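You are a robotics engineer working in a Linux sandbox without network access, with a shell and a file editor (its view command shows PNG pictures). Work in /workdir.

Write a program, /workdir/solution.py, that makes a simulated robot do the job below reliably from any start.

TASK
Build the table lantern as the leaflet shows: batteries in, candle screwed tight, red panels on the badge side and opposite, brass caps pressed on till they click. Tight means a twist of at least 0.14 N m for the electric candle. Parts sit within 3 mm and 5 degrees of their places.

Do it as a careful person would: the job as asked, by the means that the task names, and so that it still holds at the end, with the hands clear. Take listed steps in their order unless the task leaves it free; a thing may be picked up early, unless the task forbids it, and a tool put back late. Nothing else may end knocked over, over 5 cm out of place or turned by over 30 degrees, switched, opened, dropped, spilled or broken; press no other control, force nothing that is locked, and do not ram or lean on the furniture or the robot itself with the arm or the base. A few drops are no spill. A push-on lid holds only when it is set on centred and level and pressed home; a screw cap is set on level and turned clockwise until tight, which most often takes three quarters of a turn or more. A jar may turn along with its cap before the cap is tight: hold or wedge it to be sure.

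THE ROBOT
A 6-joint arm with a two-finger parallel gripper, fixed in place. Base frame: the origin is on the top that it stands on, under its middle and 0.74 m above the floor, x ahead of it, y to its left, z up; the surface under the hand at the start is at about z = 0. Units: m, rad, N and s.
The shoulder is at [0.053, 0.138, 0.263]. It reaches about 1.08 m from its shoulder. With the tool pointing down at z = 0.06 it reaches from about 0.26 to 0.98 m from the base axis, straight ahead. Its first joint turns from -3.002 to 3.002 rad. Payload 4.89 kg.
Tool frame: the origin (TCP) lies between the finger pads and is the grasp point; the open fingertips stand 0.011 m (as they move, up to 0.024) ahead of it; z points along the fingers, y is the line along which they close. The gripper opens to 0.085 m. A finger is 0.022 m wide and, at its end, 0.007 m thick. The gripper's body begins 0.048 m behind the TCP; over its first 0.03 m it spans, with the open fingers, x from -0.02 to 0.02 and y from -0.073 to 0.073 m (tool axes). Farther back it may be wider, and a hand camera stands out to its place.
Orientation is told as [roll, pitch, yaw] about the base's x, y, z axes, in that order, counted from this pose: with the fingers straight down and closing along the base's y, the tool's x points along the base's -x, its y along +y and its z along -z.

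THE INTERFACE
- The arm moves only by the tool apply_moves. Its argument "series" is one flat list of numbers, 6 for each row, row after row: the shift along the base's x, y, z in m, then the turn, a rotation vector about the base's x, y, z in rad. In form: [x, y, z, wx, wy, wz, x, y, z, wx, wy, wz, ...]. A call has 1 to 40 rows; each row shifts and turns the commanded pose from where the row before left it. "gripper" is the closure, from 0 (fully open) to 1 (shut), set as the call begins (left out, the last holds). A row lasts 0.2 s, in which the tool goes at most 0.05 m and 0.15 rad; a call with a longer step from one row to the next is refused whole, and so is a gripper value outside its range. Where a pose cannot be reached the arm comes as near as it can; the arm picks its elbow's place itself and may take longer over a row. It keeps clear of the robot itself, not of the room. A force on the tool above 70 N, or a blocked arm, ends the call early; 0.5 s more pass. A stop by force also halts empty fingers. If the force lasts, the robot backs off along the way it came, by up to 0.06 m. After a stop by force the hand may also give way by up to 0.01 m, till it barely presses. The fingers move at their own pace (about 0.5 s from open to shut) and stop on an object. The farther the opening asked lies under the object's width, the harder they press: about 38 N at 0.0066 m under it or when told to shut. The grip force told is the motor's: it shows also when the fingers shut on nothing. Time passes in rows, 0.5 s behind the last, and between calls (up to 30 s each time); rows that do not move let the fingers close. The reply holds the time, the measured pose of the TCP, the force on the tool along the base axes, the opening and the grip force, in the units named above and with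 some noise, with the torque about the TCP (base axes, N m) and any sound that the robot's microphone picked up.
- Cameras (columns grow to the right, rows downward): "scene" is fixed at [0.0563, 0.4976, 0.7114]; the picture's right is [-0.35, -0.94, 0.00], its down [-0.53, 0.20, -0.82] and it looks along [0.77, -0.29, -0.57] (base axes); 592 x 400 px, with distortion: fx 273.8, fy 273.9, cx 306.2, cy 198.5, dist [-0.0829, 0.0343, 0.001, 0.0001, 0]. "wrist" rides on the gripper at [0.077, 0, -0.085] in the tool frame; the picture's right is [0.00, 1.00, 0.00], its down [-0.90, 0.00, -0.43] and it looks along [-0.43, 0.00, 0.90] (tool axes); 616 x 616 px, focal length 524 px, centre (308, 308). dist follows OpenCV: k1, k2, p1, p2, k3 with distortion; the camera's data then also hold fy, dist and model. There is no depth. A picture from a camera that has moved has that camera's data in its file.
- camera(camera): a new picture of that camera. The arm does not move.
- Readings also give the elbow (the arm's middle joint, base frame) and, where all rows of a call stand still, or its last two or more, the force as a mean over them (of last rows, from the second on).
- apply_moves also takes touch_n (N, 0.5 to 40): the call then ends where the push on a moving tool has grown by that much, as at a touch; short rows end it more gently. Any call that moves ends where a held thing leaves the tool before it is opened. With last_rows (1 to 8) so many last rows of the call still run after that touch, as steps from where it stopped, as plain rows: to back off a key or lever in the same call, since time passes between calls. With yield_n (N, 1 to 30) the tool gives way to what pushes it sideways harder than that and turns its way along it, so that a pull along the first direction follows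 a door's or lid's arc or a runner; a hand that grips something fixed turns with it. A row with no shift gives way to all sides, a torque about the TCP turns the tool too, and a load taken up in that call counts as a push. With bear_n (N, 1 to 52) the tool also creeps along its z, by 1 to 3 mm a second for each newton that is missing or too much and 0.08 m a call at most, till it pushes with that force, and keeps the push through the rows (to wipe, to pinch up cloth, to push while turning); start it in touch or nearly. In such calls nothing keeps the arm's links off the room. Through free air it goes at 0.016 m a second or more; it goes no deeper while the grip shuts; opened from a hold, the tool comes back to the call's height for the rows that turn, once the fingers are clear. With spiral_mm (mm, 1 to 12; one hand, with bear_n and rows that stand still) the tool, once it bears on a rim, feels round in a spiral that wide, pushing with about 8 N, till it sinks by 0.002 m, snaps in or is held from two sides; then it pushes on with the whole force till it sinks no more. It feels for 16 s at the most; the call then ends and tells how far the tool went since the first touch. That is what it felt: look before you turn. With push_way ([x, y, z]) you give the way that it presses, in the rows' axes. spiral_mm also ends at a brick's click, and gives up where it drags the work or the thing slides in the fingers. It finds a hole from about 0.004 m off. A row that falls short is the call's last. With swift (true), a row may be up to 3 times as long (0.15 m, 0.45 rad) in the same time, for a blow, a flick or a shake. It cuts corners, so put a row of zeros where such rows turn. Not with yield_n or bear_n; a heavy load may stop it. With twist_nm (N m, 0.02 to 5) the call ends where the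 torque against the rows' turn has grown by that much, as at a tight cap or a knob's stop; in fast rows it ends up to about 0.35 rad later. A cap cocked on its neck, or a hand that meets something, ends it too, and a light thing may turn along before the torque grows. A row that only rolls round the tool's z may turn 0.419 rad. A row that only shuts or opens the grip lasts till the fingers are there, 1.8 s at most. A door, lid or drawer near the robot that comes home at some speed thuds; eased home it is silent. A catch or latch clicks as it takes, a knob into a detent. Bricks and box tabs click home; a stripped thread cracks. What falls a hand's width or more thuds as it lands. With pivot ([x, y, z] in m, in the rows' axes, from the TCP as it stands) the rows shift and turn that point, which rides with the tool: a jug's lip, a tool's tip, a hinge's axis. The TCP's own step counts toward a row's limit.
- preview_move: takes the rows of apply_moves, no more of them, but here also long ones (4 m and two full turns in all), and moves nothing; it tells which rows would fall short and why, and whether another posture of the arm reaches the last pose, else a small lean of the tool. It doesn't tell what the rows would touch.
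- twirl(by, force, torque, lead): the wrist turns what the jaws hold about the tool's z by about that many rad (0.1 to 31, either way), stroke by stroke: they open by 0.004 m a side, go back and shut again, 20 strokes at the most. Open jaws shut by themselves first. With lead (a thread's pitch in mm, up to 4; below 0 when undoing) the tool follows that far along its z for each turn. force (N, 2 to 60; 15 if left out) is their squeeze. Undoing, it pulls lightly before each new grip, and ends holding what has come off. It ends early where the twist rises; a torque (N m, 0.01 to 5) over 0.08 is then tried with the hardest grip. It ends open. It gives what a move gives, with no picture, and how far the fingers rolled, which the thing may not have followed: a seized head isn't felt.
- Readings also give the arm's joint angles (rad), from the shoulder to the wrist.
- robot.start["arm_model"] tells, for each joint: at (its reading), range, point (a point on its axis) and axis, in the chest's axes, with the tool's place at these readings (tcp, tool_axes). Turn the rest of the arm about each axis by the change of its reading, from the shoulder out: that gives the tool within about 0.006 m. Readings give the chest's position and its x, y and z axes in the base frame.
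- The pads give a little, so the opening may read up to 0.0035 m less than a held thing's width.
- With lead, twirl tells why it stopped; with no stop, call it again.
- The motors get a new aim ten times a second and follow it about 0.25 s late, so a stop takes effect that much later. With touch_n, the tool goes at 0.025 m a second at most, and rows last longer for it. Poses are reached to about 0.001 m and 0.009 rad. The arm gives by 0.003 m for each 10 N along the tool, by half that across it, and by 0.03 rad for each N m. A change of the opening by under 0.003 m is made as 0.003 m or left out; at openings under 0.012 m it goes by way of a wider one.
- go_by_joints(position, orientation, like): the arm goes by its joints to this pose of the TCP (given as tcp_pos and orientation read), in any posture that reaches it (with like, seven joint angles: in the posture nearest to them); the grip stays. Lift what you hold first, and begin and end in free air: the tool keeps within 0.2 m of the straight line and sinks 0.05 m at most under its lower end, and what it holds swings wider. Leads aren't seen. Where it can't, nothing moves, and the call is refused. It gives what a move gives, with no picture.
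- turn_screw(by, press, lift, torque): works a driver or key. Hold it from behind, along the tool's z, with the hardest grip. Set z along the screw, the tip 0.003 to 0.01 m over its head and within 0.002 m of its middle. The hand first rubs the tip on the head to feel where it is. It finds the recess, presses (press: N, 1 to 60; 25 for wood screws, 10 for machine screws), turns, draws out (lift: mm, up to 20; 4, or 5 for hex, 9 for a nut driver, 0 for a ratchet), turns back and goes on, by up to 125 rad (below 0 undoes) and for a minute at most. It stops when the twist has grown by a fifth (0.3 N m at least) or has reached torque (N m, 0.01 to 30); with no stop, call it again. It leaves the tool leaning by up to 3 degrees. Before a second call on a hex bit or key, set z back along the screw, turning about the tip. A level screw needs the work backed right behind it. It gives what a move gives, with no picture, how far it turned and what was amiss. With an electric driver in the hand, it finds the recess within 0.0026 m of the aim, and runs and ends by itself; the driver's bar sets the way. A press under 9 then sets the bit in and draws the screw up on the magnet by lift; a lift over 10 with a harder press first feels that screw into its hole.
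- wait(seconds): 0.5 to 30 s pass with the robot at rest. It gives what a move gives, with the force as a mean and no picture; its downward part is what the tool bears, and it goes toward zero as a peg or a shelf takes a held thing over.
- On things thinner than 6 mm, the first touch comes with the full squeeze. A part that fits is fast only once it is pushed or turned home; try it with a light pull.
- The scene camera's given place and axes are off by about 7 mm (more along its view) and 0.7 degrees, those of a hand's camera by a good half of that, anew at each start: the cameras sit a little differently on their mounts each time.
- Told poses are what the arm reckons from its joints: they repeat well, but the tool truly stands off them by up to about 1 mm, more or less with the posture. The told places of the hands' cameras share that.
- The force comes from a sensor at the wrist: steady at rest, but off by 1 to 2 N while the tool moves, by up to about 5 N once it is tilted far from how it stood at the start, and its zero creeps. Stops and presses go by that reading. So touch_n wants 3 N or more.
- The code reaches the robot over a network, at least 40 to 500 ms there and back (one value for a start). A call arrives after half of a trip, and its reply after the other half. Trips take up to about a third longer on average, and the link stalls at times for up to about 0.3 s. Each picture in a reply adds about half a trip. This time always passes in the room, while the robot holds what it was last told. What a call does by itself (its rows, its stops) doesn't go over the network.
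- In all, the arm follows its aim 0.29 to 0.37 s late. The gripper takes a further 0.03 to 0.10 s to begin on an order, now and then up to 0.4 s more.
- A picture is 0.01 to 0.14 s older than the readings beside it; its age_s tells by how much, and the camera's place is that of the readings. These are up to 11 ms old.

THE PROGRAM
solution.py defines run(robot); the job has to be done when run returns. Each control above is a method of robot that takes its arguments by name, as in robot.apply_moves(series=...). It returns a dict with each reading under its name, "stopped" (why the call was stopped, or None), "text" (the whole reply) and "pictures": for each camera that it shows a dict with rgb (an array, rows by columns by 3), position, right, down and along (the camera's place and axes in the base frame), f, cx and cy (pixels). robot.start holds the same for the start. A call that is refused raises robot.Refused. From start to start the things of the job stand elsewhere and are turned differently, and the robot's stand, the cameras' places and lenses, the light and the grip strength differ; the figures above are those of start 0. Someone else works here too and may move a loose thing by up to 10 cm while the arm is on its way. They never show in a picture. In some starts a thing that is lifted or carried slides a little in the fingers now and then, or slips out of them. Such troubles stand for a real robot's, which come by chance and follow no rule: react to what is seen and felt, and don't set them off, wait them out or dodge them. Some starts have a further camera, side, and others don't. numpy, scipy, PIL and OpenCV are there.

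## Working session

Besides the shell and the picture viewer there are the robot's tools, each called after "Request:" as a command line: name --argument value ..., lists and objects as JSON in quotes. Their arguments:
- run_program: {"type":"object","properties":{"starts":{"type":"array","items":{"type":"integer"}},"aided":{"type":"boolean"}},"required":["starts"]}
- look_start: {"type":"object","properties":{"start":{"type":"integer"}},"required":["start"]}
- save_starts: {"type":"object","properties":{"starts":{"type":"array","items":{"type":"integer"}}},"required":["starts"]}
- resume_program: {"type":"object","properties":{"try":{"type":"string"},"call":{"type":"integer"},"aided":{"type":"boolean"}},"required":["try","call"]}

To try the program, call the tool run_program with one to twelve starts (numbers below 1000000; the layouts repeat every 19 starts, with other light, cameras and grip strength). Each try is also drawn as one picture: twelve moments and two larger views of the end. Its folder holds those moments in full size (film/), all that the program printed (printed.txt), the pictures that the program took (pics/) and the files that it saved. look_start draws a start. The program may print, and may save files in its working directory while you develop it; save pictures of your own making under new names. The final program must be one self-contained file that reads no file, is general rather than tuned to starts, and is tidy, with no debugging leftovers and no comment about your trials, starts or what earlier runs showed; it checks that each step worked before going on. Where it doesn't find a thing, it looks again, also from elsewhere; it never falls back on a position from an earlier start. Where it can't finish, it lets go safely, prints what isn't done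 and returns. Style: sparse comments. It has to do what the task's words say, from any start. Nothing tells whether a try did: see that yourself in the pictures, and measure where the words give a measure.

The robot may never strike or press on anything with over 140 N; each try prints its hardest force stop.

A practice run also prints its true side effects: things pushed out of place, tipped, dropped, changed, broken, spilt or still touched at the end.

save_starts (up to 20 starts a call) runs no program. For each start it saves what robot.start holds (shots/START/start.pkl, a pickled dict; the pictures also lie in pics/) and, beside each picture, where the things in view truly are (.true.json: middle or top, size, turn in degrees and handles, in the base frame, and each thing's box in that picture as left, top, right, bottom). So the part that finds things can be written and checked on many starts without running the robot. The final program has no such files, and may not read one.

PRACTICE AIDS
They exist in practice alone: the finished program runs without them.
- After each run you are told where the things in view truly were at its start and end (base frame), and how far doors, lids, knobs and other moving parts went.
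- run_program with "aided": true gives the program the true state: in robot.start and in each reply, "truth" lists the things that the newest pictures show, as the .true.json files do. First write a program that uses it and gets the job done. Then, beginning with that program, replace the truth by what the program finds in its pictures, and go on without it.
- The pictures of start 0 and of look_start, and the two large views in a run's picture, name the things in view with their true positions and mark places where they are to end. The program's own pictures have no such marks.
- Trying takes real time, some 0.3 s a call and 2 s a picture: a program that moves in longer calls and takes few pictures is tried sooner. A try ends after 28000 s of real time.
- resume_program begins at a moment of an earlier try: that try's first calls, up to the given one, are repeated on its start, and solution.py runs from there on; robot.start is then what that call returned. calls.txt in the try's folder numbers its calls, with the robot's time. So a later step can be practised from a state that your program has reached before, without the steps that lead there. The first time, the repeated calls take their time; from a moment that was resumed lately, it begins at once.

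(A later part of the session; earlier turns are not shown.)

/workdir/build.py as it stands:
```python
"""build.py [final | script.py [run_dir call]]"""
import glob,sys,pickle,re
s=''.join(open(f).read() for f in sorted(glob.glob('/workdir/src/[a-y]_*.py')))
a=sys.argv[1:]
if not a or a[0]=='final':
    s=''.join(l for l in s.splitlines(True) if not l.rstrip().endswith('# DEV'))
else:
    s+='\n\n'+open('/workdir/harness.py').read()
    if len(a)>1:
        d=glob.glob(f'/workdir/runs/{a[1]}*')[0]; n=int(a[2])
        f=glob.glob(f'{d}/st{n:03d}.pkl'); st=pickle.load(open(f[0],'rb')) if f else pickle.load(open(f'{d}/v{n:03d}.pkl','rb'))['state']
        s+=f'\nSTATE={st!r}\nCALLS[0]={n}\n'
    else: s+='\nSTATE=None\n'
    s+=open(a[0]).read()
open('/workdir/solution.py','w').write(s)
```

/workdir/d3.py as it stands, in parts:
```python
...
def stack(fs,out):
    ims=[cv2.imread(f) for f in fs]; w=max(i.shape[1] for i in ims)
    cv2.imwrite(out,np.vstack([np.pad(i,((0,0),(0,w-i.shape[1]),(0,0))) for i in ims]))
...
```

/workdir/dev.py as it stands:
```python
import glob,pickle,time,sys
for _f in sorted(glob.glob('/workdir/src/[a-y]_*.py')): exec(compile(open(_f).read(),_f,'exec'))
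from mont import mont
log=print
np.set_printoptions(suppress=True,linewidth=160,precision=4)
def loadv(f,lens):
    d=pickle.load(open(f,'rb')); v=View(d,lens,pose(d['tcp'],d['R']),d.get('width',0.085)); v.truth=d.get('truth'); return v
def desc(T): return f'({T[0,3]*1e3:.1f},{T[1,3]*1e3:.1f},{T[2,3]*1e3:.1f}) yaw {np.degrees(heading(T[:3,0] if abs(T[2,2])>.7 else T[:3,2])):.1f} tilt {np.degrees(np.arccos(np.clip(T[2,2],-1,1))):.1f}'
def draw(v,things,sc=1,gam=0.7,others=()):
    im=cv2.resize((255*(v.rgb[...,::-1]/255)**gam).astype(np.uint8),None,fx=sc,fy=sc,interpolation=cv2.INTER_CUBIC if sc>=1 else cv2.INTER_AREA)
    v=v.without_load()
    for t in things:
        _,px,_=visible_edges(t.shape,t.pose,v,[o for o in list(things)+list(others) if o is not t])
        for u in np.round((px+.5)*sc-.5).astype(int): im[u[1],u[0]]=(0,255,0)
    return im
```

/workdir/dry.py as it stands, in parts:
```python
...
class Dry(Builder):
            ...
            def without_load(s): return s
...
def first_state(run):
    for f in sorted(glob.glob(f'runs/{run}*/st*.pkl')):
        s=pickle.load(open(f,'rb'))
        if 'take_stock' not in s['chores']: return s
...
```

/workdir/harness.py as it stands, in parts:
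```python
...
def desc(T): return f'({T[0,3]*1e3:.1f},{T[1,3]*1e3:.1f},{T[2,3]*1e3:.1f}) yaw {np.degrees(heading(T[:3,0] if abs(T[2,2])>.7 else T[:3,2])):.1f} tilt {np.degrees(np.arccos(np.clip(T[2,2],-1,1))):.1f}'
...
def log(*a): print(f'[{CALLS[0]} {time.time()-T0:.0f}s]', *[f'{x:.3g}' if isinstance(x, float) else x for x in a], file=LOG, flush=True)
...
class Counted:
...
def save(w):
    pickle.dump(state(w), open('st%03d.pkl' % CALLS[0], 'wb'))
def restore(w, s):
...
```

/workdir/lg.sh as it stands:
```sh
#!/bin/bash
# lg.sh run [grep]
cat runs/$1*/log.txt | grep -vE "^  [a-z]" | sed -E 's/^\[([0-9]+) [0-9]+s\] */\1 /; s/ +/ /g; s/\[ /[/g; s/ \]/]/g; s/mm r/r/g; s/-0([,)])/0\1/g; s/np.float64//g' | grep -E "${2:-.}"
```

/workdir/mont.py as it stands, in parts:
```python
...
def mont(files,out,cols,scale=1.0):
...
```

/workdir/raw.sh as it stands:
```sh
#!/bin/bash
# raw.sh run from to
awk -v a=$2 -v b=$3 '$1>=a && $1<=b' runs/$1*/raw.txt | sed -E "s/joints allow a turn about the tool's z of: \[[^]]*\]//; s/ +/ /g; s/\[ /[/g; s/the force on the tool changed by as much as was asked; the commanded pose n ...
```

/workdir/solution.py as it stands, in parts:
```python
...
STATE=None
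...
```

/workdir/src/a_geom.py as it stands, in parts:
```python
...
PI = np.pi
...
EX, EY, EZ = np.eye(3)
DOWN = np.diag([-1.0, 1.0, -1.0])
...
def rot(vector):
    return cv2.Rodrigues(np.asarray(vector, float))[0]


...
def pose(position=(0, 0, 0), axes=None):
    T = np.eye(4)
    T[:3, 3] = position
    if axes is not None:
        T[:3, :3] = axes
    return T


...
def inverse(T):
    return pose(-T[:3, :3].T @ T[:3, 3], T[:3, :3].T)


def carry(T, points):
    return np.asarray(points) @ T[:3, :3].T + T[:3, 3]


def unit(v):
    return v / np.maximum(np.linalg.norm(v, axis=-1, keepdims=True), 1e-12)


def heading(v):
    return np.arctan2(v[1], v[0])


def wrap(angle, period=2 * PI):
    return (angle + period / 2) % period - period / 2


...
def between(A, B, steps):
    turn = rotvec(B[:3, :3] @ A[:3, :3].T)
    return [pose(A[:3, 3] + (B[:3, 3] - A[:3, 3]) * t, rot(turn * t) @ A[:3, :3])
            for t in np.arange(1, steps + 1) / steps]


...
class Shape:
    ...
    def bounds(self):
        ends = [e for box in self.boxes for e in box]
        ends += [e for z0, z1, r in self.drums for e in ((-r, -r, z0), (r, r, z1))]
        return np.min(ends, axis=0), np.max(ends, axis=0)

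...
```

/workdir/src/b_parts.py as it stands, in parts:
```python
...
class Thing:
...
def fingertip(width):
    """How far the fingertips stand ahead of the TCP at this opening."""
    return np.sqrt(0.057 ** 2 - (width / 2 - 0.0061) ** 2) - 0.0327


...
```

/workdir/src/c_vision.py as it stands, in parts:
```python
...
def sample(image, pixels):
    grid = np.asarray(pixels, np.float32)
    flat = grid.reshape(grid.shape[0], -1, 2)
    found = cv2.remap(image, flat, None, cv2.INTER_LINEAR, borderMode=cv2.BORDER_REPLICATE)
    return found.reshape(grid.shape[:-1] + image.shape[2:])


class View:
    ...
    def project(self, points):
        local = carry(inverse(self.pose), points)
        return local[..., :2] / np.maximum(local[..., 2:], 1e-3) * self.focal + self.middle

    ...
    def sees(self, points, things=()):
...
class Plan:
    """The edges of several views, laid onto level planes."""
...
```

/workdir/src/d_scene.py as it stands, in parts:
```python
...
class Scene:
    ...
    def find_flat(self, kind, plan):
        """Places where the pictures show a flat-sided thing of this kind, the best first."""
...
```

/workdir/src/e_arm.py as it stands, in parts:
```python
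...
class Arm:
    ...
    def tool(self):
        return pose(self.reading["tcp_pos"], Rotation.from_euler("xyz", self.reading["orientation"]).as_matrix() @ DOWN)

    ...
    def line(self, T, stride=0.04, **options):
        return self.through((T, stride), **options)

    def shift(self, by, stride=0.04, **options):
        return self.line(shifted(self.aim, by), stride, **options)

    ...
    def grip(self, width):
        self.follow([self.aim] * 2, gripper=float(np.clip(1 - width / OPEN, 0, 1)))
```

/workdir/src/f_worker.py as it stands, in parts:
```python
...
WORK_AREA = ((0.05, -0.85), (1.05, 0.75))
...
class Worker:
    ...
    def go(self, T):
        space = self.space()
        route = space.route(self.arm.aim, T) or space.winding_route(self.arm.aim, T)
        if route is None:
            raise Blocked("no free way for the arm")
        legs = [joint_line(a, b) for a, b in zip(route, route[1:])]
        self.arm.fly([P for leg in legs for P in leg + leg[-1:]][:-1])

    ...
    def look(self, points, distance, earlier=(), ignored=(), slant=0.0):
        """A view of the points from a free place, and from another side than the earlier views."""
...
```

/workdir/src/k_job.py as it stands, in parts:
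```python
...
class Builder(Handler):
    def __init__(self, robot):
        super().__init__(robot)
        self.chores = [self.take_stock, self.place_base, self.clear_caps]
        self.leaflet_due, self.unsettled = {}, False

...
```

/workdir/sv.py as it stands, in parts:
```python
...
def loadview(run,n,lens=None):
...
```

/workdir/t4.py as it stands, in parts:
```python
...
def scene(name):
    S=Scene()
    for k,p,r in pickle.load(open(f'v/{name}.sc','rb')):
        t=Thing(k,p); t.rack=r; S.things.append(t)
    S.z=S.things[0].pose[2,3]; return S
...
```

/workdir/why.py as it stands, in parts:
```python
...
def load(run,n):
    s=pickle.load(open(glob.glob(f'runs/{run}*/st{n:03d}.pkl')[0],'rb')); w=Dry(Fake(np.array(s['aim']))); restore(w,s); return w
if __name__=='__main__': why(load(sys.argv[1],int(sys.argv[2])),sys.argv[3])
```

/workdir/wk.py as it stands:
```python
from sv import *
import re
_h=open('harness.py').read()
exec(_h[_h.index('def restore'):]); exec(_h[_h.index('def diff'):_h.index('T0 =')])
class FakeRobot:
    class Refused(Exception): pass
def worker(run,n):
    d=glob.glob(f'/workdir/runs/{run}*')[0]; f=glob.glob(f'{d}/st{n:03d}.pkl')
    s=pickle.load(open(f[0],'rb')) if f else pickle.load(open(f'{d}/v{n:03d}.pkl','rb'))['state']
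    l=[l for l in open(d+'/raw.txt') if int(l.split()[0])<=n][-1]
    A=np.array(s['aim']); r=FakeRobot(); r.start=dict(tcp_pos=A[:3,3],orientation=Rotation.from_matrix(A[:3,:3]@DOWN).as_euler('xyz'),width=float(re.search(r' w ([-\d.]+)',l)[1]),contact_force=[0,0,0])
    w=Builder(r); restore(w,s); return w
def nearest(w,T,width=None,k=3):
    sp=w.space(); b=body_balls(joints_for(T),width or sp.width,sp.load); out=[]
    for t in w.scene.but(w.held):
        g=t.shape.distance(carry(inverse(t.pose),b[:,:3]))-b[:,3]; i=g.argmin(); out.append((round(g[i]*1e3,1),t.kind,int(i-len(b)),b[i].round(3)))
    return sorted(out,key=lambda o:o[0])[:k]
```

```bash
cd /workdir && python3 sv.py 030_start66 201 203 205 030_start73/309 311 313 && ./raw.sh 030_start66 196 200; ./raw.sh 030_start73 304 308; ./lg.sh 030_start73 | grep -B14 -A14 "go back"
```

```text
196 15 [0.06 -0.23 -64.85 -0.03 -0.44 -0.76] {'touch_n': 6} t 483.4 [540. 17.9 180.8] [0.002,0.0,0.005] F [0.4,0.2,0.5] M [-0.04,0.07,-0.01] w 0.0341 0.1| 
197 2 [0. 0. 0. ] {'gripper': 1.0} t 484.8 [540. 17.9 180.8] [0.0,0.0,0.005] F [-0.2,-0.4,0.7] M [0.04,0.0,-0.01] w 0.018 43.9| mean force: [-0.01,-0.23,0.92] 
198 6 [-0.04 -0.01 30. ] {} t 486.8 [539.9 18. 210.5] [0.002,0.0,0.005] F [-0.5,-0.1,-0.7] M [0.02,-0.06,-0.03] w 0.018 44.0| 
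199 23 [95.4 -309.06 25.43 2.62 2.25 -2014.61] {} t 491.5 [634.9 -277.6 311.6] [0.0,0.002,-1.93] F [-0.1,-0.2,0.7] M [0.01,0.0,-0.02] w 0.0 35.1 stopped in row 19: the held thing left the tool; the commanded pose is now the measured one | heard: thud stopped in row 19: the held thing left the tool; the commanded pose is now the measured one
200 4 [44.8 92.91 11.95 -1.84 0.79 -90.32] {} t 493.2 [680. -184.8 323. ] [0.0,-0.003,-2.018] F [-0.6,-0.3,-0.4] M [0.05,-0.09,-0.02] w 0.0 35.3| 
304 15 [12.38 -0.95 -63.35 -0.79 -0.42 -0.99] {'touch_n': 6} t 820.3 [791.1 -552.6 70.5] [0.019,0.199,-3.142] F [0.7,-0.6,0.1] M [0.09,0.07,0.02] w 0.0209 0.0| 
305 2 [0. 0. 0. ] {'gripper': 1.0} t 821.7 [791.1 -552.2 70.7] [0.016,0.199,-3.14] F [0.7,1.4,0.9] M [0.19,0.04,0.07] w 0.0048 34.2| mean force: [0.5,0.56,0.61] 
306 6 [-0. 0.62 29.99 ] {} t 823.7 [791.2 -552. 100.2] [0.019,0.199,-3.142] F [-0.7,-0.7,-0.8] M [0.11,-0.13,0.01] w 0.0048 34.0| 
307 40 [-19.79 249.11 201.34 -794.35 515.08 4656.18] {} t 825.5 [775.7 -542.8 268.5] [0.021,0.201,-3.142] F [0.2,-0.4,-0.2] M [0.06,0.01,0.01] w 0.0 29.9 stopped in row 5: the held thing left the tool; the commanded pose is now the measured one 
308 12 [14.24 80.43 10.47 -124.27 210.8 1441.29] {} t 828.8 [790.1 -462.3 278.7] [-0.002,-0.005,-1.691] F [0.0,-0.8,-0.3] M [0.12,-0.05,0.02] w 0.0 29.2| 
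189 true [0.5 -0.6 1.1] tilt 1
189 hold d(-1.1,0.1,-0.3)r(-2,-10,0) 0.722 123
189 lantern d(0.1,0.1,0.0)r(0,0,0) 0.715 251
191 true [0.1 0.3 0.8] tilt 1
191 hold d(-0.2,-0.2,-0.1)r(-1,-5,0) 0.732 127
191 lantern d(-0.0,-0.2,0.1)r(0,0,0) 0.72 250
193 true [-0. 1. 0.6] tilt 1
193 hold d(0.3,0.1,-0.1)r(2,0,0) 0.75 124
193 lantern d(-0.1,0.1,0.0)r(0,0,0) 0.702 251
194 lower d(-2.4,2.3,20.4)r(8,12,11) [0. 0.2 0.]
195 spiral d(-2.7,2.4,19.6)r(1,1,-3) [2.3 -0.4 6.6]
196 DOWN (590.3,-147.7,24.9) yaw -179.9 tilt 0.0
198 lower d(-0.2,0.7,19.5)r(1,0,3) [-0.1 0.9 0.6]
199 spiral d(-0.4,2.1,18.9)r(8,17,-8) [2.3 -1.1 7.4]
200 SETBACK the post does not go back into its rack
200 PUT 3 [-0.73 0.68 1.31 2. 1.58 0.39]
203 true [-0.9 -0.1 -0.7] tilt 0
203 hold d(0.7,0.2,0.1)r(-1,-2,0) 0.765 119
203 lantern d(0.4,0.2,0.0)r(0,0,0) 0.716 263
204 lower d(0.4,-1.2,6.0)r(-3,-1,-1) [-0.3 0.1 -0.8]
205 lower d(0.2,-1.4,0.3)r(-3,-1,-1) [-0.2 -0.1 0.6]
207 TAKE post (590.3,-37.5,24.8) yaw 89.7 tilt 0.1 0.000265 [-0.33 0.27 1.99 2.26 1.57 -1.89]
210 confirm d(0.4,0.1,0.1)r(0,1,2) 0.706 100
212 gripped 0.0181 d(0.5,-0.2,-0.3)r(1,0,-1) [0.4 0.3 0.1] 36.9
213 PUT 5 [-0.51 0.65 1.37 2.02 1.57 2.18]
216 true [0.5 -0.3 0.1] tilt 0
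216 hold d(-0.2,0.0,-0.1)r(-3,-1,0) 0.758 74
216 lantern d(-0.1,-0.2,0.1)r(0,0,0) 0.804 224
217 lower d(0.8,-0.2,6.1)r(0,-1,0) [0.4 -0.1 -0.4]
```

View /workdir/v/a.png

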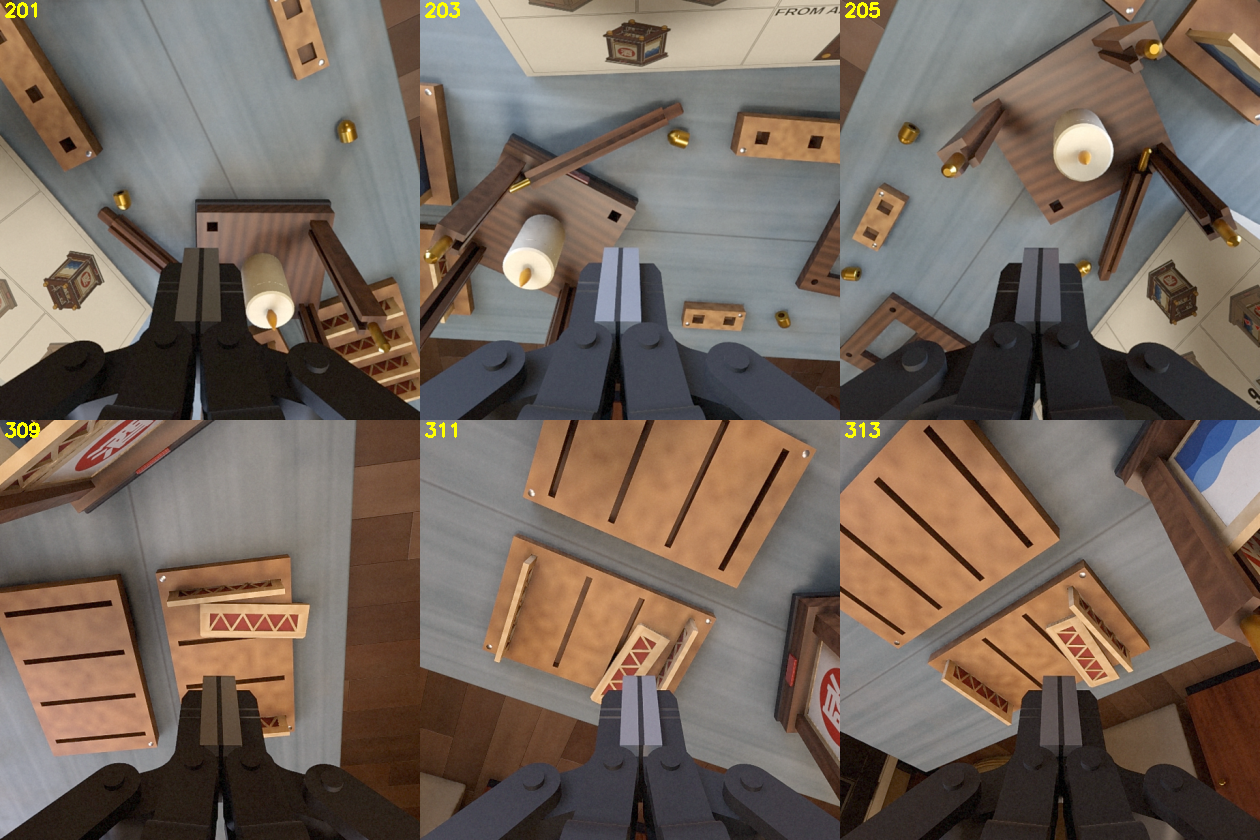

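```bash
cd /workdir && for d in runs/0{1,2,3}*; do [ -f $d/raw.txt ] || continue; n=$(grep -c "left the tool" $d/raw.txt); t=$(grep -c TAKE $d/log.txt); s=$(grep -c "SLID d" $d/log.txt); [ $t -gt 0 ] && echo "$(basename $d) takes $t slid $s left $n $(grep 'slipped' $d/log.txt | sed -E 's/.*the ([a-z]+) slipped.*/\1/' | tr '\n' ' ')"; done
```

```text
017_start22 takes 3 slid 0 left 0 
018_start22 takes 1 slid 0 left 0 
022_start22 takes 14 slid 0 left 2 battery panel 
024_start20 takes 18 slid 0 left 0 
024_start21 takes 17 slid 0 left 0 
024_start23 takes 4 slid 0 left 0 
025_start38 takes 24 slid 0 left 0 
025_start39 takes 24 slid 0 left 0 
025_start40 takes 22 slid 0 left 1 candle 
025_start42 takes 24 slid 0 left 0 
025_start43 takes 26 slid 0 left 0 
025_start44 takes 3 slid 0 left 0 
025_start45 takes 11 slid 0 left 0 
025_start46 takes 28 slid 0 left 1 cap 
026_start47 takes 2 slid 0 left 0 
026_start48 takes 28 slid 0 left 0 
026_start50 takes 4 slid 0 left 1 cap 
026_start51 takes 7 slid 1 left 1 
026_start52 takes 25 slid 0 left 0 
026_start53 takes 4 slid 0 left 0 
026_start56 takes 25 slid 0 left 0 
030_start63 takes 2 slid 0 left 0 
030_start66 takes 8 slid 0 left 1 post 
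030_start68 takes 20 slid 1 left 0 
030_start73 takes 14 slid 0 left 1 strip 
030_start74 takes 24 slid 0 left 0 
```

```bash
cd /workdir && ./raw.sh 030_start73 181 199; ./lg.sh 030_start73 | awk '$1>=178 && $1<=189'
```

```text
181 4 [0.04 -0.02 -19.06 0.14 -0.3 -1.01] {'touch_n': 6} t 445.4 [688.8 -388. 216.6] [-0.002,-0.002,-1.122] F [-0.1,-0.2,-0.9] M [0.03,-0.03,0.02] w 0.0181 37.1| 
183 11 [-0.25 0.28 -20.94 -13.28 -3.32 0.04] {'touch_n': 10} t 448.1 [689.2 -388.3 210.2] [-0.006,-0.011,-1.122] F [-0.2,0.0,0.3] M [0.03,0.0,0.03] w 0.0181 36.4 stopped in row 8: TOUCH 
184 2 [0. -0. 6.33 0. -0. 0. ] {'touch_n': 6} t 449.3 [688.9 -387.4 216.6] [-0.004,-0.011,-1.122] F [0.2,-0.4,-1.1] M [0.04,0.0,0.01] w 0.0181 37.1| 
186 11 [0.05 0.08 -20.91 -5.07 -3.25 -0.55] {'touch_n': 10} t 452.0 [688.8 -387.7 210.2] [-0.004,-0.019,-1.124] F [-0.1,-0.1,0.5] M [-0.02,-0.08,0.0] w 0.0181 37.1 stopped in row 8: TOUCH 
187 2 [0. 0. 0. ] {'bear_n': 8,'spiral_mm': 3,'push_way': [0.0,0.0,-1.0]} t 469.5 [686.8 -388.8 209.7] [0.009,-0.033,-1.133] F [1.7,-0.4,6.2] M [-0.14,-0.3,0.03] w 0.0181 36.7| mean force: [-0.63,0.22,7.11] the tool went since the first touch: [-0.0023,-0.0009,-0.0007]
188 2 [2.31 1.07 6.92 5.7 14.95 11.11] {'touch_n': 6} t 470.7 [687.5 -386.6 212.6] [-0.012,-0.007,-1.11] F [-0.1,0.3,-1.5] M [-0.04,-0.04,0.03] w 0.0181 36.5| 
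190 1 [-0.39 0.96 -0.27 8.69 5.94 0.25] {'touch_n': 6} t 472.2 [687.5 -385.6 212.6] [-0.016,0.003,-1.11] F [0.4,0.3,-0.6] M [-0.05,0.04,0.02] w 0.0181 36.6| 
192 1 [0.18 -0.04 -0.09 4.14 2.65 0.13] {'touch_n': 6} t 473.7 [687.4 -385.9 212.7] [-0.014,0.002,-1.11] F [0.6,0.3,-0.4] M [-0.04,0.06,0.01] w 0.0181 37.4| 
194 11 [-0.04 -0.23 -21.05 1.13 -1.56 0.12] {'touch_n': 10} t 476.2 [687.8 -386.3 209.6] [-0.014,0.002,-1.11] F [0.0,0.2,0.0] M [-0.02,-0.03,0.01] w 0.0181 37.2 stopped in row 6: TOUCH 
195 2 [0. 0. 0. ] {'bear_n': 8,'spiral_mm': 3,'push_way': [0.0,0.0,-1.0]} t 493.6 [685.5 -386.1 208.8] [-0.003,-0.005,-1.124] F [2.3,-0.4,6.6] M [-0.03,-0.33,0.03] w 0.0181 36.7| mean force: [-0.01,-0.13,7.01] the tool went since the first touch: [-0.0026,0.0002,-0.0007]
196 6 [3.36 -0.94 26.41 -0.44 -0.96 2.94] {} t 495.6 [687.8 -386.9 231.2] [-0.011,0.005,-1.109] F [0.1,-0.2,-1.3] M [0.03,-0.02,-0.01] w 0.0181 36.7| 
197 28 [-98.74 238.33 -25.02 7.21 -1.13 2691.91] {} t 502.3 [588.8 -149. 205.9] [-0.01,0.005,1.581] F [0.3,-0.5,-0.5] M [0.06,0.02,0.01] w 0.0181 36.4| 
198 15 [1.3 0.28 -26.79 10.57 7.58 -9.94] {'touch_n': 10} t 504.5 [590.4 -149.3 199.7] [-0.002,-0.005,1.574] F [-0.1,0.9,0.6] M [-0.1,0.01,0.0] w 0.0181 37.1 stopped in row 8: TOUCH 
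199 2 [0. 0. 0. ] {'bear_n': 8,'spiral_mm': 3,'push_way': [0.0,0.0,-1.0]} t 522.0 [587.9 -149.6 199.1] [-0.019,0.002,1.563] F [2.3,-1.1,7.4] M [-0.1,-0.25,0.04] w 0.0181 36.8| mean force: [-0.4,0.26,7.16] the tool went since the first touch: [-0.0025,-0.0003,-0.0007]
178 gripped 0.0181 d(-0.3,0.3,-0.4)r(1,-2,2) [0.1 -0.3 0.4] 36.6
179 PUT 3 [-0.73 0.69 1.31 1.99 1.57 0.39]
182 true [0.4 -0.2 0.] tilt 0
182 hold d(-0.4,0.1,0.0)r(-3,13,0) 0.738 119
182 lantern d(-0.1,-0.2,0.0)r(0,0,0) 0.71 263
183 lower d(-0.6,0.2,20.6)r(4,3,-1) [-0.2 0. 0.3]
185 true [0.1 -0.6 0.] tilt 1
185 hold d(0.1,-0.3,0.1)r(1,6,-1) 0.665 125
185 lantern d(-0.2,0.1,0.0)r(0,0,0) 0.708 260
186 lower d(-0.6,0.5,20.5)r(2,2,-2) [-0.1 -0.1 0.5]
187 spiral d(-0.9,-1.8,20.1)r(-12,-11,-11) [1.7 -0.4 6.2]
189 true [0.5 -0.6 1.1] tilt 1
189 hold d(-1.1,0.1,-0.3)r(-2,-10,0) 0.722 123
189 lantern d(0.1,0.1,0.0)r(0,0,0) 0.715 251
```

```bash
cd /workdir && cat > tt.py <<'E'
from wk import *
import os
def survey_views(run):
    d=glob.glob(f'runs/{run}*')[0]
    f=sorted(glob.glob(d+'/st*.pkl'))
    for x in f:
        s=pickle.load(open(x,'rb'))
        if 'take_stock' not in s['chores']: break
    n=int(x[-7:-4]); w=worker(run,n)
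    return w,[loadview(run,int(v[-7:-4]),w.lens) for v in sorted(glob.glob(d+'/v*.pkl')) if int(v[-7:-4])<=n]
if __name__=='__main__':
  ims=[]
  for run in sys.argv[1:]:
    w,vs=survey_views(run); t=time.time()
    grid=np.stack(np.mgrid[WORK_AREA[0][0]:WORK_AREA[1][0]:0.01, WORK_AREA[0][1]:WORK_AREA[1][1]:0.01],-1)
    pts=np.c_[grid.reshape(-1,2),np.full(grid[...,0].size,w.scene.z)]
    votes=np.zeros(len(pts))
    for v in vs[:15]:
        seen=v.sees(pts,w.scene.things); tt=sample(v.tints,v.project(pts))
        votes+=seen*np.where((np.ptp(tt,axis=1)<0.17)&(np.abs(tt[:,1])<0.6),1,-1)
    m=votes.reshape(grid.shape[:2]); im=np.zeros((*m.shape,3),np.uint8); im[m>0]=255; im[m<0]=(0,0,160)
    im=cv2.resize(im[::-1,::-1],None,fx=2,fy=2,interpolation=0); cv2.putText(im,run,(4,16),0,.5,(0,255,0),1); ims.append(im); print(time.time()-t)
  mont(ims,'v/a.png',4,1)
E
python3 tt.py 025_start38 025_start39 025_start40 025_start42 025_start43 025_start44 025_start45 025_start46 026_start47 026_start48 026_start50 026_start51 026_start52 026_start53 026_start56 030_start63 030_start66 030_start68 030_start73 030_start74 | tr '\n' ' ' | cut -c1-200
```

```text
0.38858914375305176 0.3000028133392334 0.2989671230316162 0.29859352111816406 0.3074498176574707 0.29021477699279785 0.29460906982421875 0.30545830726623535 0.3173348903656006 0.29725003242492676 0.31
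```

View /workdir/v/a.png

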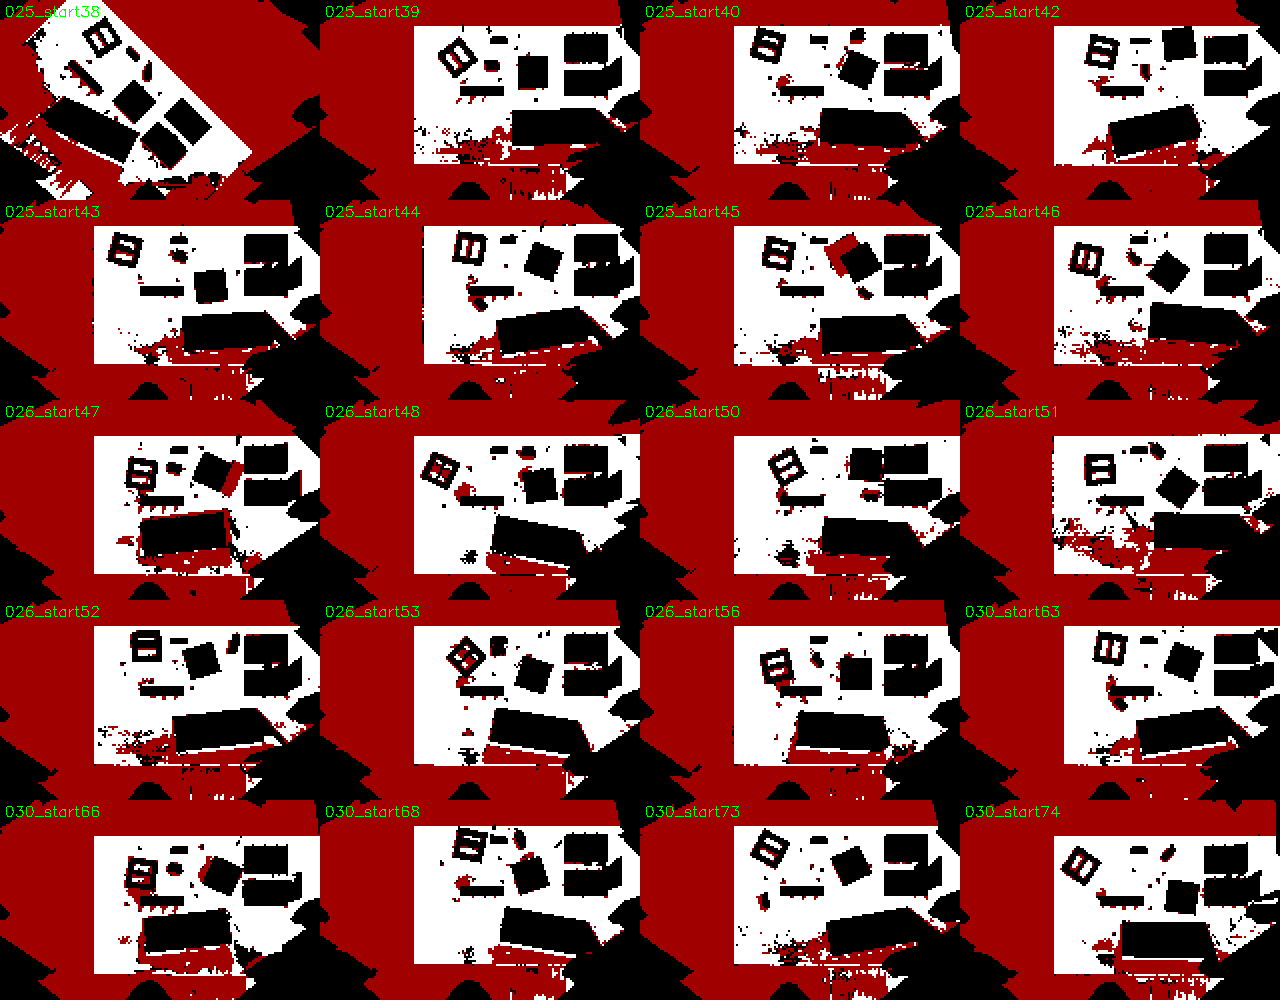

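```bash
cd /workdir && cat > t40.py <<'E'
from tt import *
ims=[]
for run in ['030_start74','030_start68']:
    d=glob.glob(f'runs/{run}*')[0]
    vs=[loadview(run,int(v[-7:-4])) for v in sorted(glob.glob(d+'/v*.pkl'))]
    best={}
    for v in vs[20:]:
        for t in v.things:
            if t.kind not in('panel','strip'): continue
            h=t.shape.bounds[1][2]
            f=unit(carry(inverse(t.pose),v.pose[:3,3])-h/2*EZ)[1]; s=np.sign(f)
            x,z=np.meshgrid(np.linspace(-.05,.05,9),np.linspace(h,0,9)); P=carry(t.pose,np.c_[x.ravel(),0*x.ravel()+.0025*s,z.ravel()])
            vis=v.without_load().sees(P,[o for o in v.things if o is not t]).mean()
            q=vis**3*abs(f)/np.linalg.norm(t.centre-v.pose[:3,3]); key=(t.kind,t.red,s)
            if q>best.get(key,(0,))[0]: best[key]=(q,v,t)
    for key in sorted(best):
        q,v,t=best[key]; s=key[2]
        x,z=np.meshgrid(-s*np.linspace(-.06,.06,200),np.linspace(.116,-.004,200)); P=carry(t.pose,np.stack([x,0*x+.0025*s,z],-1))
        im=sample(v.rgb,v.project(P))[...,::-1].copy(); cv2.putText(im,str(s),(4,16),0,.5,(0,255,0),1); ims.append(im)
mont(ims,'v/a.png',6,1)
E
python3 t40.py; ./lg.sh 022_start22 | tail -12; ./lg.sh 030_start74 'TAKE|PUT' | awk '{print $1,$2,$3}' | tr '\n' ';'
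```

```text
318 slot 0.156 137
318 slot 0.384 234
318 SETBACK a panel is not to be found
339 search panel [('(695.9,-21.0,22.6) yaw 7.3 tilt 90.0', 0.5), ('(740.2,42.5,22.6) yaw -81.6 tilt 90.0', 0.28), ('(275.9,165.2,22.6) yaw 90.1 tilt 90.0', 0.23), ('(275.8,277.1,22.6) yaw -89.9 tilt 90.0', 0.23)]
339 slot 0 0
339 slot 0.14 29
339 slot 0.131 96
339 slot 0.58 143
339 TAKE panel (631.7,-497.5,24.1) yaw 179.9 tilt 2.9 0.0501 [-0.88 0.76 1.32 2.12 1.6 2.26]
342 confirm d(0.7,0.3,-0.0)r(0,0,3) 0.441 120
342 SETBACK the panel is not where it was
342 END 833 85.7
63 TAKE cap;73 TAKE battery;79 PUT 1;98 TAKE battery;104 PUT 0;129 TAKE candle;136 PUT 2;164 TAKE post;170 PUT 5;180 TAKE post;186 PUT 6;193 TAKE post;199 PUT 4;206 TAKE post;212 PUT 3;219 TAKE panel;225 PUT 9;233 TAKE panel;239 PUT 8;246 TAKE panel;252 PUT 7;259 TAKE panel;265 PUT 10;272 TAKE strip;278 PUT 13;286 TAKE strip;292 PUT 12;312 TAKE strip;318 PUT 14;325 TAKE strip;331 PUT 11;349 TAKE frame;355 PUT 15;362 TAKE cap;368 PUT 17;384 TAKE cap;390 PUT 19;406 TAKE cap;409 TAKE cap;419 TAKE cap;425 PUT 18;441 TAKE cap;451 TAKE cap;457 PUT 16;
```

View /workdir/v/a.png

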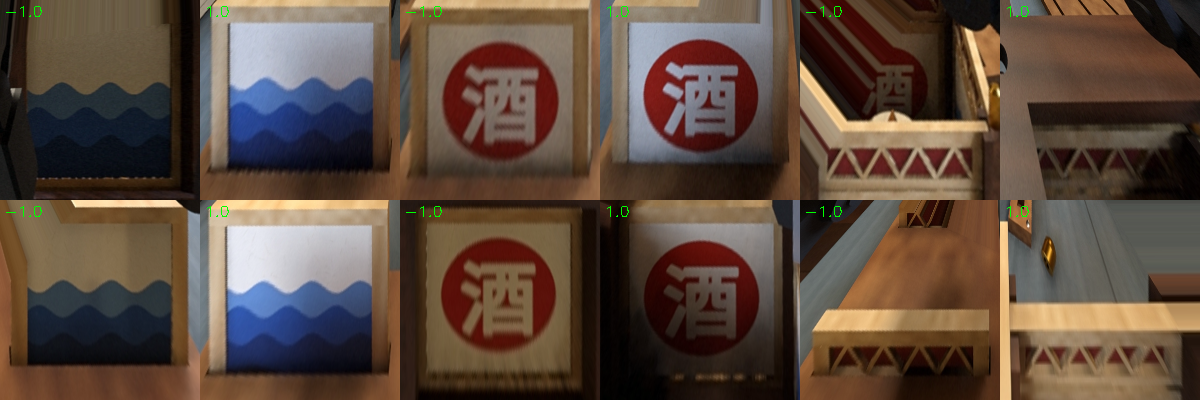

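```bash
cd /workdir && python3 - <<'E'
from wk import *
w=worker('030_start74',225)
for t in w.scene.things:
    if not t.seat: print(t.kind,desc(t.pose))
E
cat > e1.py <<'E'
def run(robot):
    w = Builder(Counted(robot)); restore(w, STATE); arm = w.arm; z = w.scene.z
    try:
        p = w.held
        T = pose((0.52, 0.17, z + 0.075), rot(EX * -0.7) @ DOWN)
        T = pose((0.70, -0.08, z + 0.095), rot(EX * 0.7) @ DOWN)
        w.go(T); w.held = None; arm.grip(0.04); w.scene.things.remove(p)
        spot = np.array([0.70, -0.06, z])
        def find(spot):
            vs = []
            for _ in range(2): vs.append(w.look(spot[None], 0.3, vs))
            f = w.scene.find_flat('panel', Plan(vs, spot[:2] - .2, spot[:2] + .2))[0]
            t = Thing('panel', f.pose); log('FOUND', desc(f.pose), t.centre*1e3, f.score, [(x['name'], x['centre'], x.get('turn'), x.get('tilt')) for x in arm.robot.truth if 'panel' in x['name'] and abs(x['centre'][1]) < .25])
            return t
        arm.shift(0.05 * EZ); arm.grip(0)
        t = find(spot); c = t.centre; ax = t.pose[:3, 2]
        for off in (0, 0.054, 0.08):
            A = pose((*(c + ax * (off + (0.005 if off else 0)))[:2], z + 0.02 + fingertip(0)), rot(EZ * (wrap(heading(ax), PI) + PI / 2)) @ DOWN)
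            w.go(A); arm.shift(-0.03 * EZ, 0.001, touch_n=4); log('HEIGHT', off, (arm.tool[2, 3] - fingertip(0) - z) * 1e3, arm.force); arm.line(A)
        arm.grip(0.06)
        A = pose((*c[:2], z + 0.02 + fingertip(.06)), DOWN)
        w.go(A); arm.shift(-0.03 * EZ, 0.001, touch_n=4); log('T', arm.force)
        arm.shift(-0.003 * EZ); log('T', arm.force)
        B = pose(arm.aim[:3, 3] + (0.0, 0.04, 0), rot(EZ * 0.5) @ arm.aim[:3, :3])
        for P in between(arm.aim, B, 4): arm.line(P, 0.005); log('D', arm.force, arm.reading['torque'])
        arm.shift(0.05 * EZ, 0.01)
        find(c)
        save(w)
    except Exception:
        log(traceback.format_exc())
E
python3 build.py e1.py 030_start74 225
```

```text
base (558.7,-364.2,19.9) yaw -98.9 tilt 0.0
leaflet (436.2,-275.0,19.9) yaw 89.2 tilt 0.0
post rack (539.4,-64.8,19.9) yaw 89.9 tilt 0.0
panel rack (579.4,-580.0,19.9) yaw 90.0 tilt 0.0
panel (579.4,-662.7,24.0) yaw -180.0 tilt 2.4
panel (579.3,-608.1,23.9) yaw -180.0 tilt 2.2
panel (579.5,-553.1,23.8) yaw -179.9 tilt 2.3
panel (579.3,-497.4,23.9) yaw 179.9 tilt 2.8
strip rack (743.9,-579.4,19.9) yaw 90.0 tilt 0.0
strip (744.0,-661.9,24.1) yaw 180.0 tilt 0.2
strip (744.3,-608.1,23.9) yaw 179.9 tilt 1.6
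strip (744.4,-553.2,23.9) yaw 180.0 tilt 1.8
strip (744.4,-498.0,23.8) yaw 180.0 tilt 1.5
frame (714.1,137.2,19.9) yaw 145.3 tilt 0.0
holder (789.2,-149.7,19.9) yaw 90.0 tilt 0.0
cap (609.9,-207.3,19.9) yaw 0.0 tilt 0.0
cap (631.8,-253.1,28.9) yaw 35.2 tilt 90.0
cap (512.4,-209.6,28.9) yaw 176.6 tilt 90.0
cap (741.0,-35.2,28.9) yaw 30.0 tilt 90.0
```

Request:
resume_program --try "030_start74" --call 225 --aided true

```text
start 74: the program ran to its end; ended at 601 s after 30 calls; force stops 0; side effects: none; picture: runs/032_start74/film.png
truly, at the start (base frame, m): lantern base middle [0.56, -0.365, 0.048], turned -99.0 degrees; lantern battery middle [0.682, -0.273, 0.045], turned 164.0 degrees; lantern battery middle [0.694, -0.125, 0.045], turned 8.0 degrees; grooved post middle [0.54, -0.148, 0.122], turned 90.0 degrees; grooved post middle [0.54, -0.092, 0.122], turned 180.0 degrees; grooved post middle [0.54, -0.038, 0.122], turned 90.0 degrees; grooved post middle [0.54, 0.017, 0.122], turned 0.0 degrees; red paper panel middle [0.58, -0.665, 0.08], turned -180.0 degrees; lattice strip middle [0.745, -0.663, 0.043], turned -180.0 degrees; blue paper panel middle [0.58, -0.61, 0.08], turned -180.0 degrees; lattice strip middle [0.745, -0.608, 0.043], turned -180.0 degrees; red paper panel middle [0.58, -0.555, 0.08], turned -180.0 degrees; lattice strip middle [0.745, -0.553, 0.043], turned -180.0 degrees; blue paper panel middle [0.58, -0.495, 0.08], turned -180.0 degrees; lattice strip middle [0.745, -0.498, 0.043], turned -180.0 degrees; lantern top frame middle [0.715, 0.137, 0.045], turned 145.0 degrees
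truly, at the end (base frame, m): lantern base middle [0.56, -0.365, 0.048], turned -99.0 degrees; lantern battery middle [0.559, -0.373, 0.08], turned 65.0 degrees; lantern battery middle [0.561, -0.356, 0.08], turned -88.0 degrees; grooved post middle [0.608, -0.431, 0.131], turned 81.0 degrees; grooved post middle [0.626, -0.316, 0.131], turned 171.0 degrees; grooved post middle [0.493, -0.413, 0.131], turned -9.0 degrees; grooved post middle [0.511, -0.298, 0.131], turned -99.0 degrees; red paper panel middle [0.718, -0.012, 0.033], turned 28.0 degrees; lattice strip middle [0.745, -0.663, 0.043], turned -180.0 degrees; blue paper panel middle [0.58, -0.61, 0.08], turned -180.0 degrees; lattice strip middle [0.745, -0.608, 0.043], turned -180.0 degrees; red paper panel middle [0.58, -0.555, 0.08], turned -180.0 degrees; lattice strip middle [0.745, -0.553, 0.043], turned -180.0 degrees; blue paper panel middle [0.58, -0.495, 0.08], turned -180.0 degrees; lattice strip middle [0.745, -0.498, 0.043], turned -180.0 degrees; lantern top frame middle [0.715, 0.137, 0.045], turned 145.0 degrees
```

```bash
cd /workdir && cat runs/032*/log.txt | cut -c1-250; python3 sv.py 032 $(ls runs/032*/v*.pkl | sed -E 's/.*v([0-9]+).pkl/\1/')
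```

```text
[233 531s] FOUND (713.1,8.5,22.5) yaw -88.0 tilt 90.0 [715.04 -47.49  22.53] 0.434 [('red paper panel', [0.716, -0.049, 0.034], None, 90)]
[235 537s] HEIGHT 0 18.6 [ 0.1 -0.3  1.1]
[238 544s] HEIGHT 0.054 5.6 [ 0.  -0.3  1.2]
[241 551s] HEIGHT 0.08 2.17e-05 [-0.3  0.   0.7]
[245 557s] T [ 0.1 -0.2  1.1]
[246 558s] T [-2.4 -0.1  7. ]
[247 560s] D [-3.8 -1.8  7.1] [0.01, -0.08, 0.0]
[248 562s] D [-2.2 -2.3  6.9] [0.08, -0.11, -0.01]
[249 564s] D [-1.9 -2.8  7. ] [0.12, -0.08, 0.02]
[250 566s] D [-0.2 -2.8  4.6] [0.09, -0.1, -0.03]
[255 574s] FOUND (671.9,-39.8,22.5) yaw 27.2 tilt 90.0 [721.74 -14.15  22.53] 0.366 [('red paper panel', [0.718, -0.012, 0.033], None, 90)]
```

View /workdir/v/a.png

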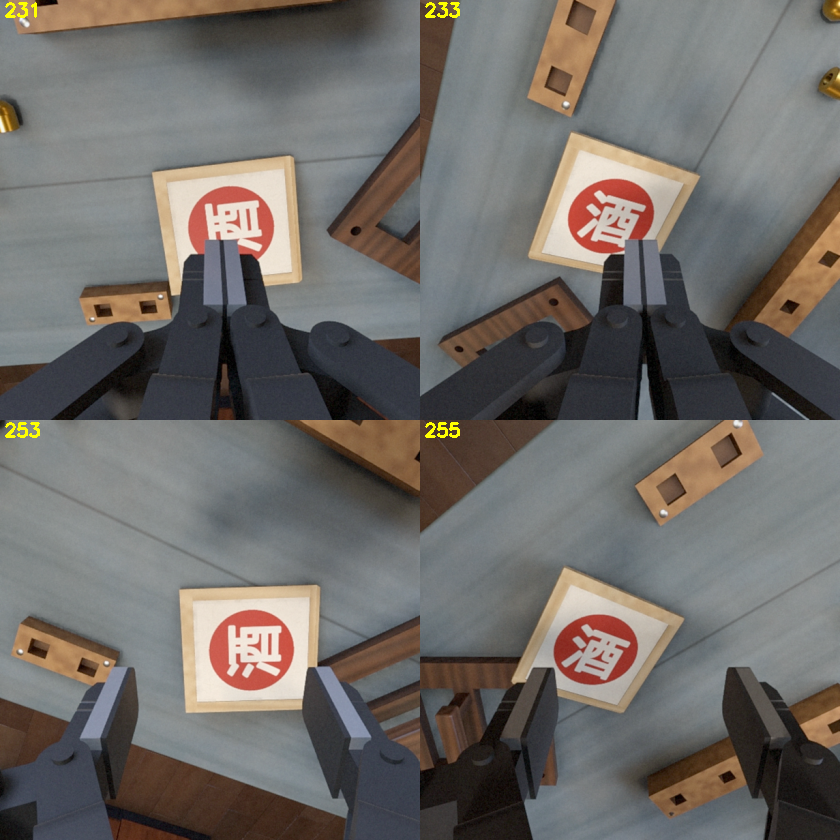

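```bash
cd /workdir && cp -r src src_bak_032 && grep -n "Planner(\|Scene(\|scene.z =\|scene.z,\? = \|, scene.z =\|roomy_place" src/*.py | cut -c1-170
```

```text
src/f_worker.py:21:        self.arm, self.lens, self.scene = Arm(robot), Lens(), Scene()
src/g_grips.py:182:        known, later = {}, Planner(self.part, [*self.others, *coming], self.floor)
src/g_grips.py:218:        without, mover = Planner(part, rest, self.floor), Planner(leaflet, rest + [part], self.floor)
src/g_grips.py:231:            if mover.slide(T) and Planner(part, rest + [Thing("leaflet", T)], self.floor).can_deliver(goals, rise):
src/h_seats.py:39:def roomy_place(base, others, floor):
src/h_seats.py:45:                if not Planner(part, walls, floor).can_take():
src/h_seats.py:48:            planner = Planner(panel, [], floor)
src/i_finder.py:63:        scene.things, scene.z = [self.base] + scene.all("leaflet"), self.base.pose[2, 3]
src/i_finder.py:79:        base.pose[2, 3] = self.scene.z = self.feel_height() - 0.035
src/i_finder.py:234:        before, rest = part.pose, Scene(self.scene.but(part), self.scene.z)
src/j_handler.py:11:        return Planner(part, self.scene.but(part), self.scene.z, self.tried)
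src/j_handler.py:164:        slots = [slot.pose for slot in Scene(planner.others).empty_slots(part.kind)]
src/k_job.py:37:        T = roomy_place(self.base, self.scene.but(self.base), self.scene.z)
src/k_job.py:47:            if not Planner(cap, staying, self.scene.z).can_take():
```

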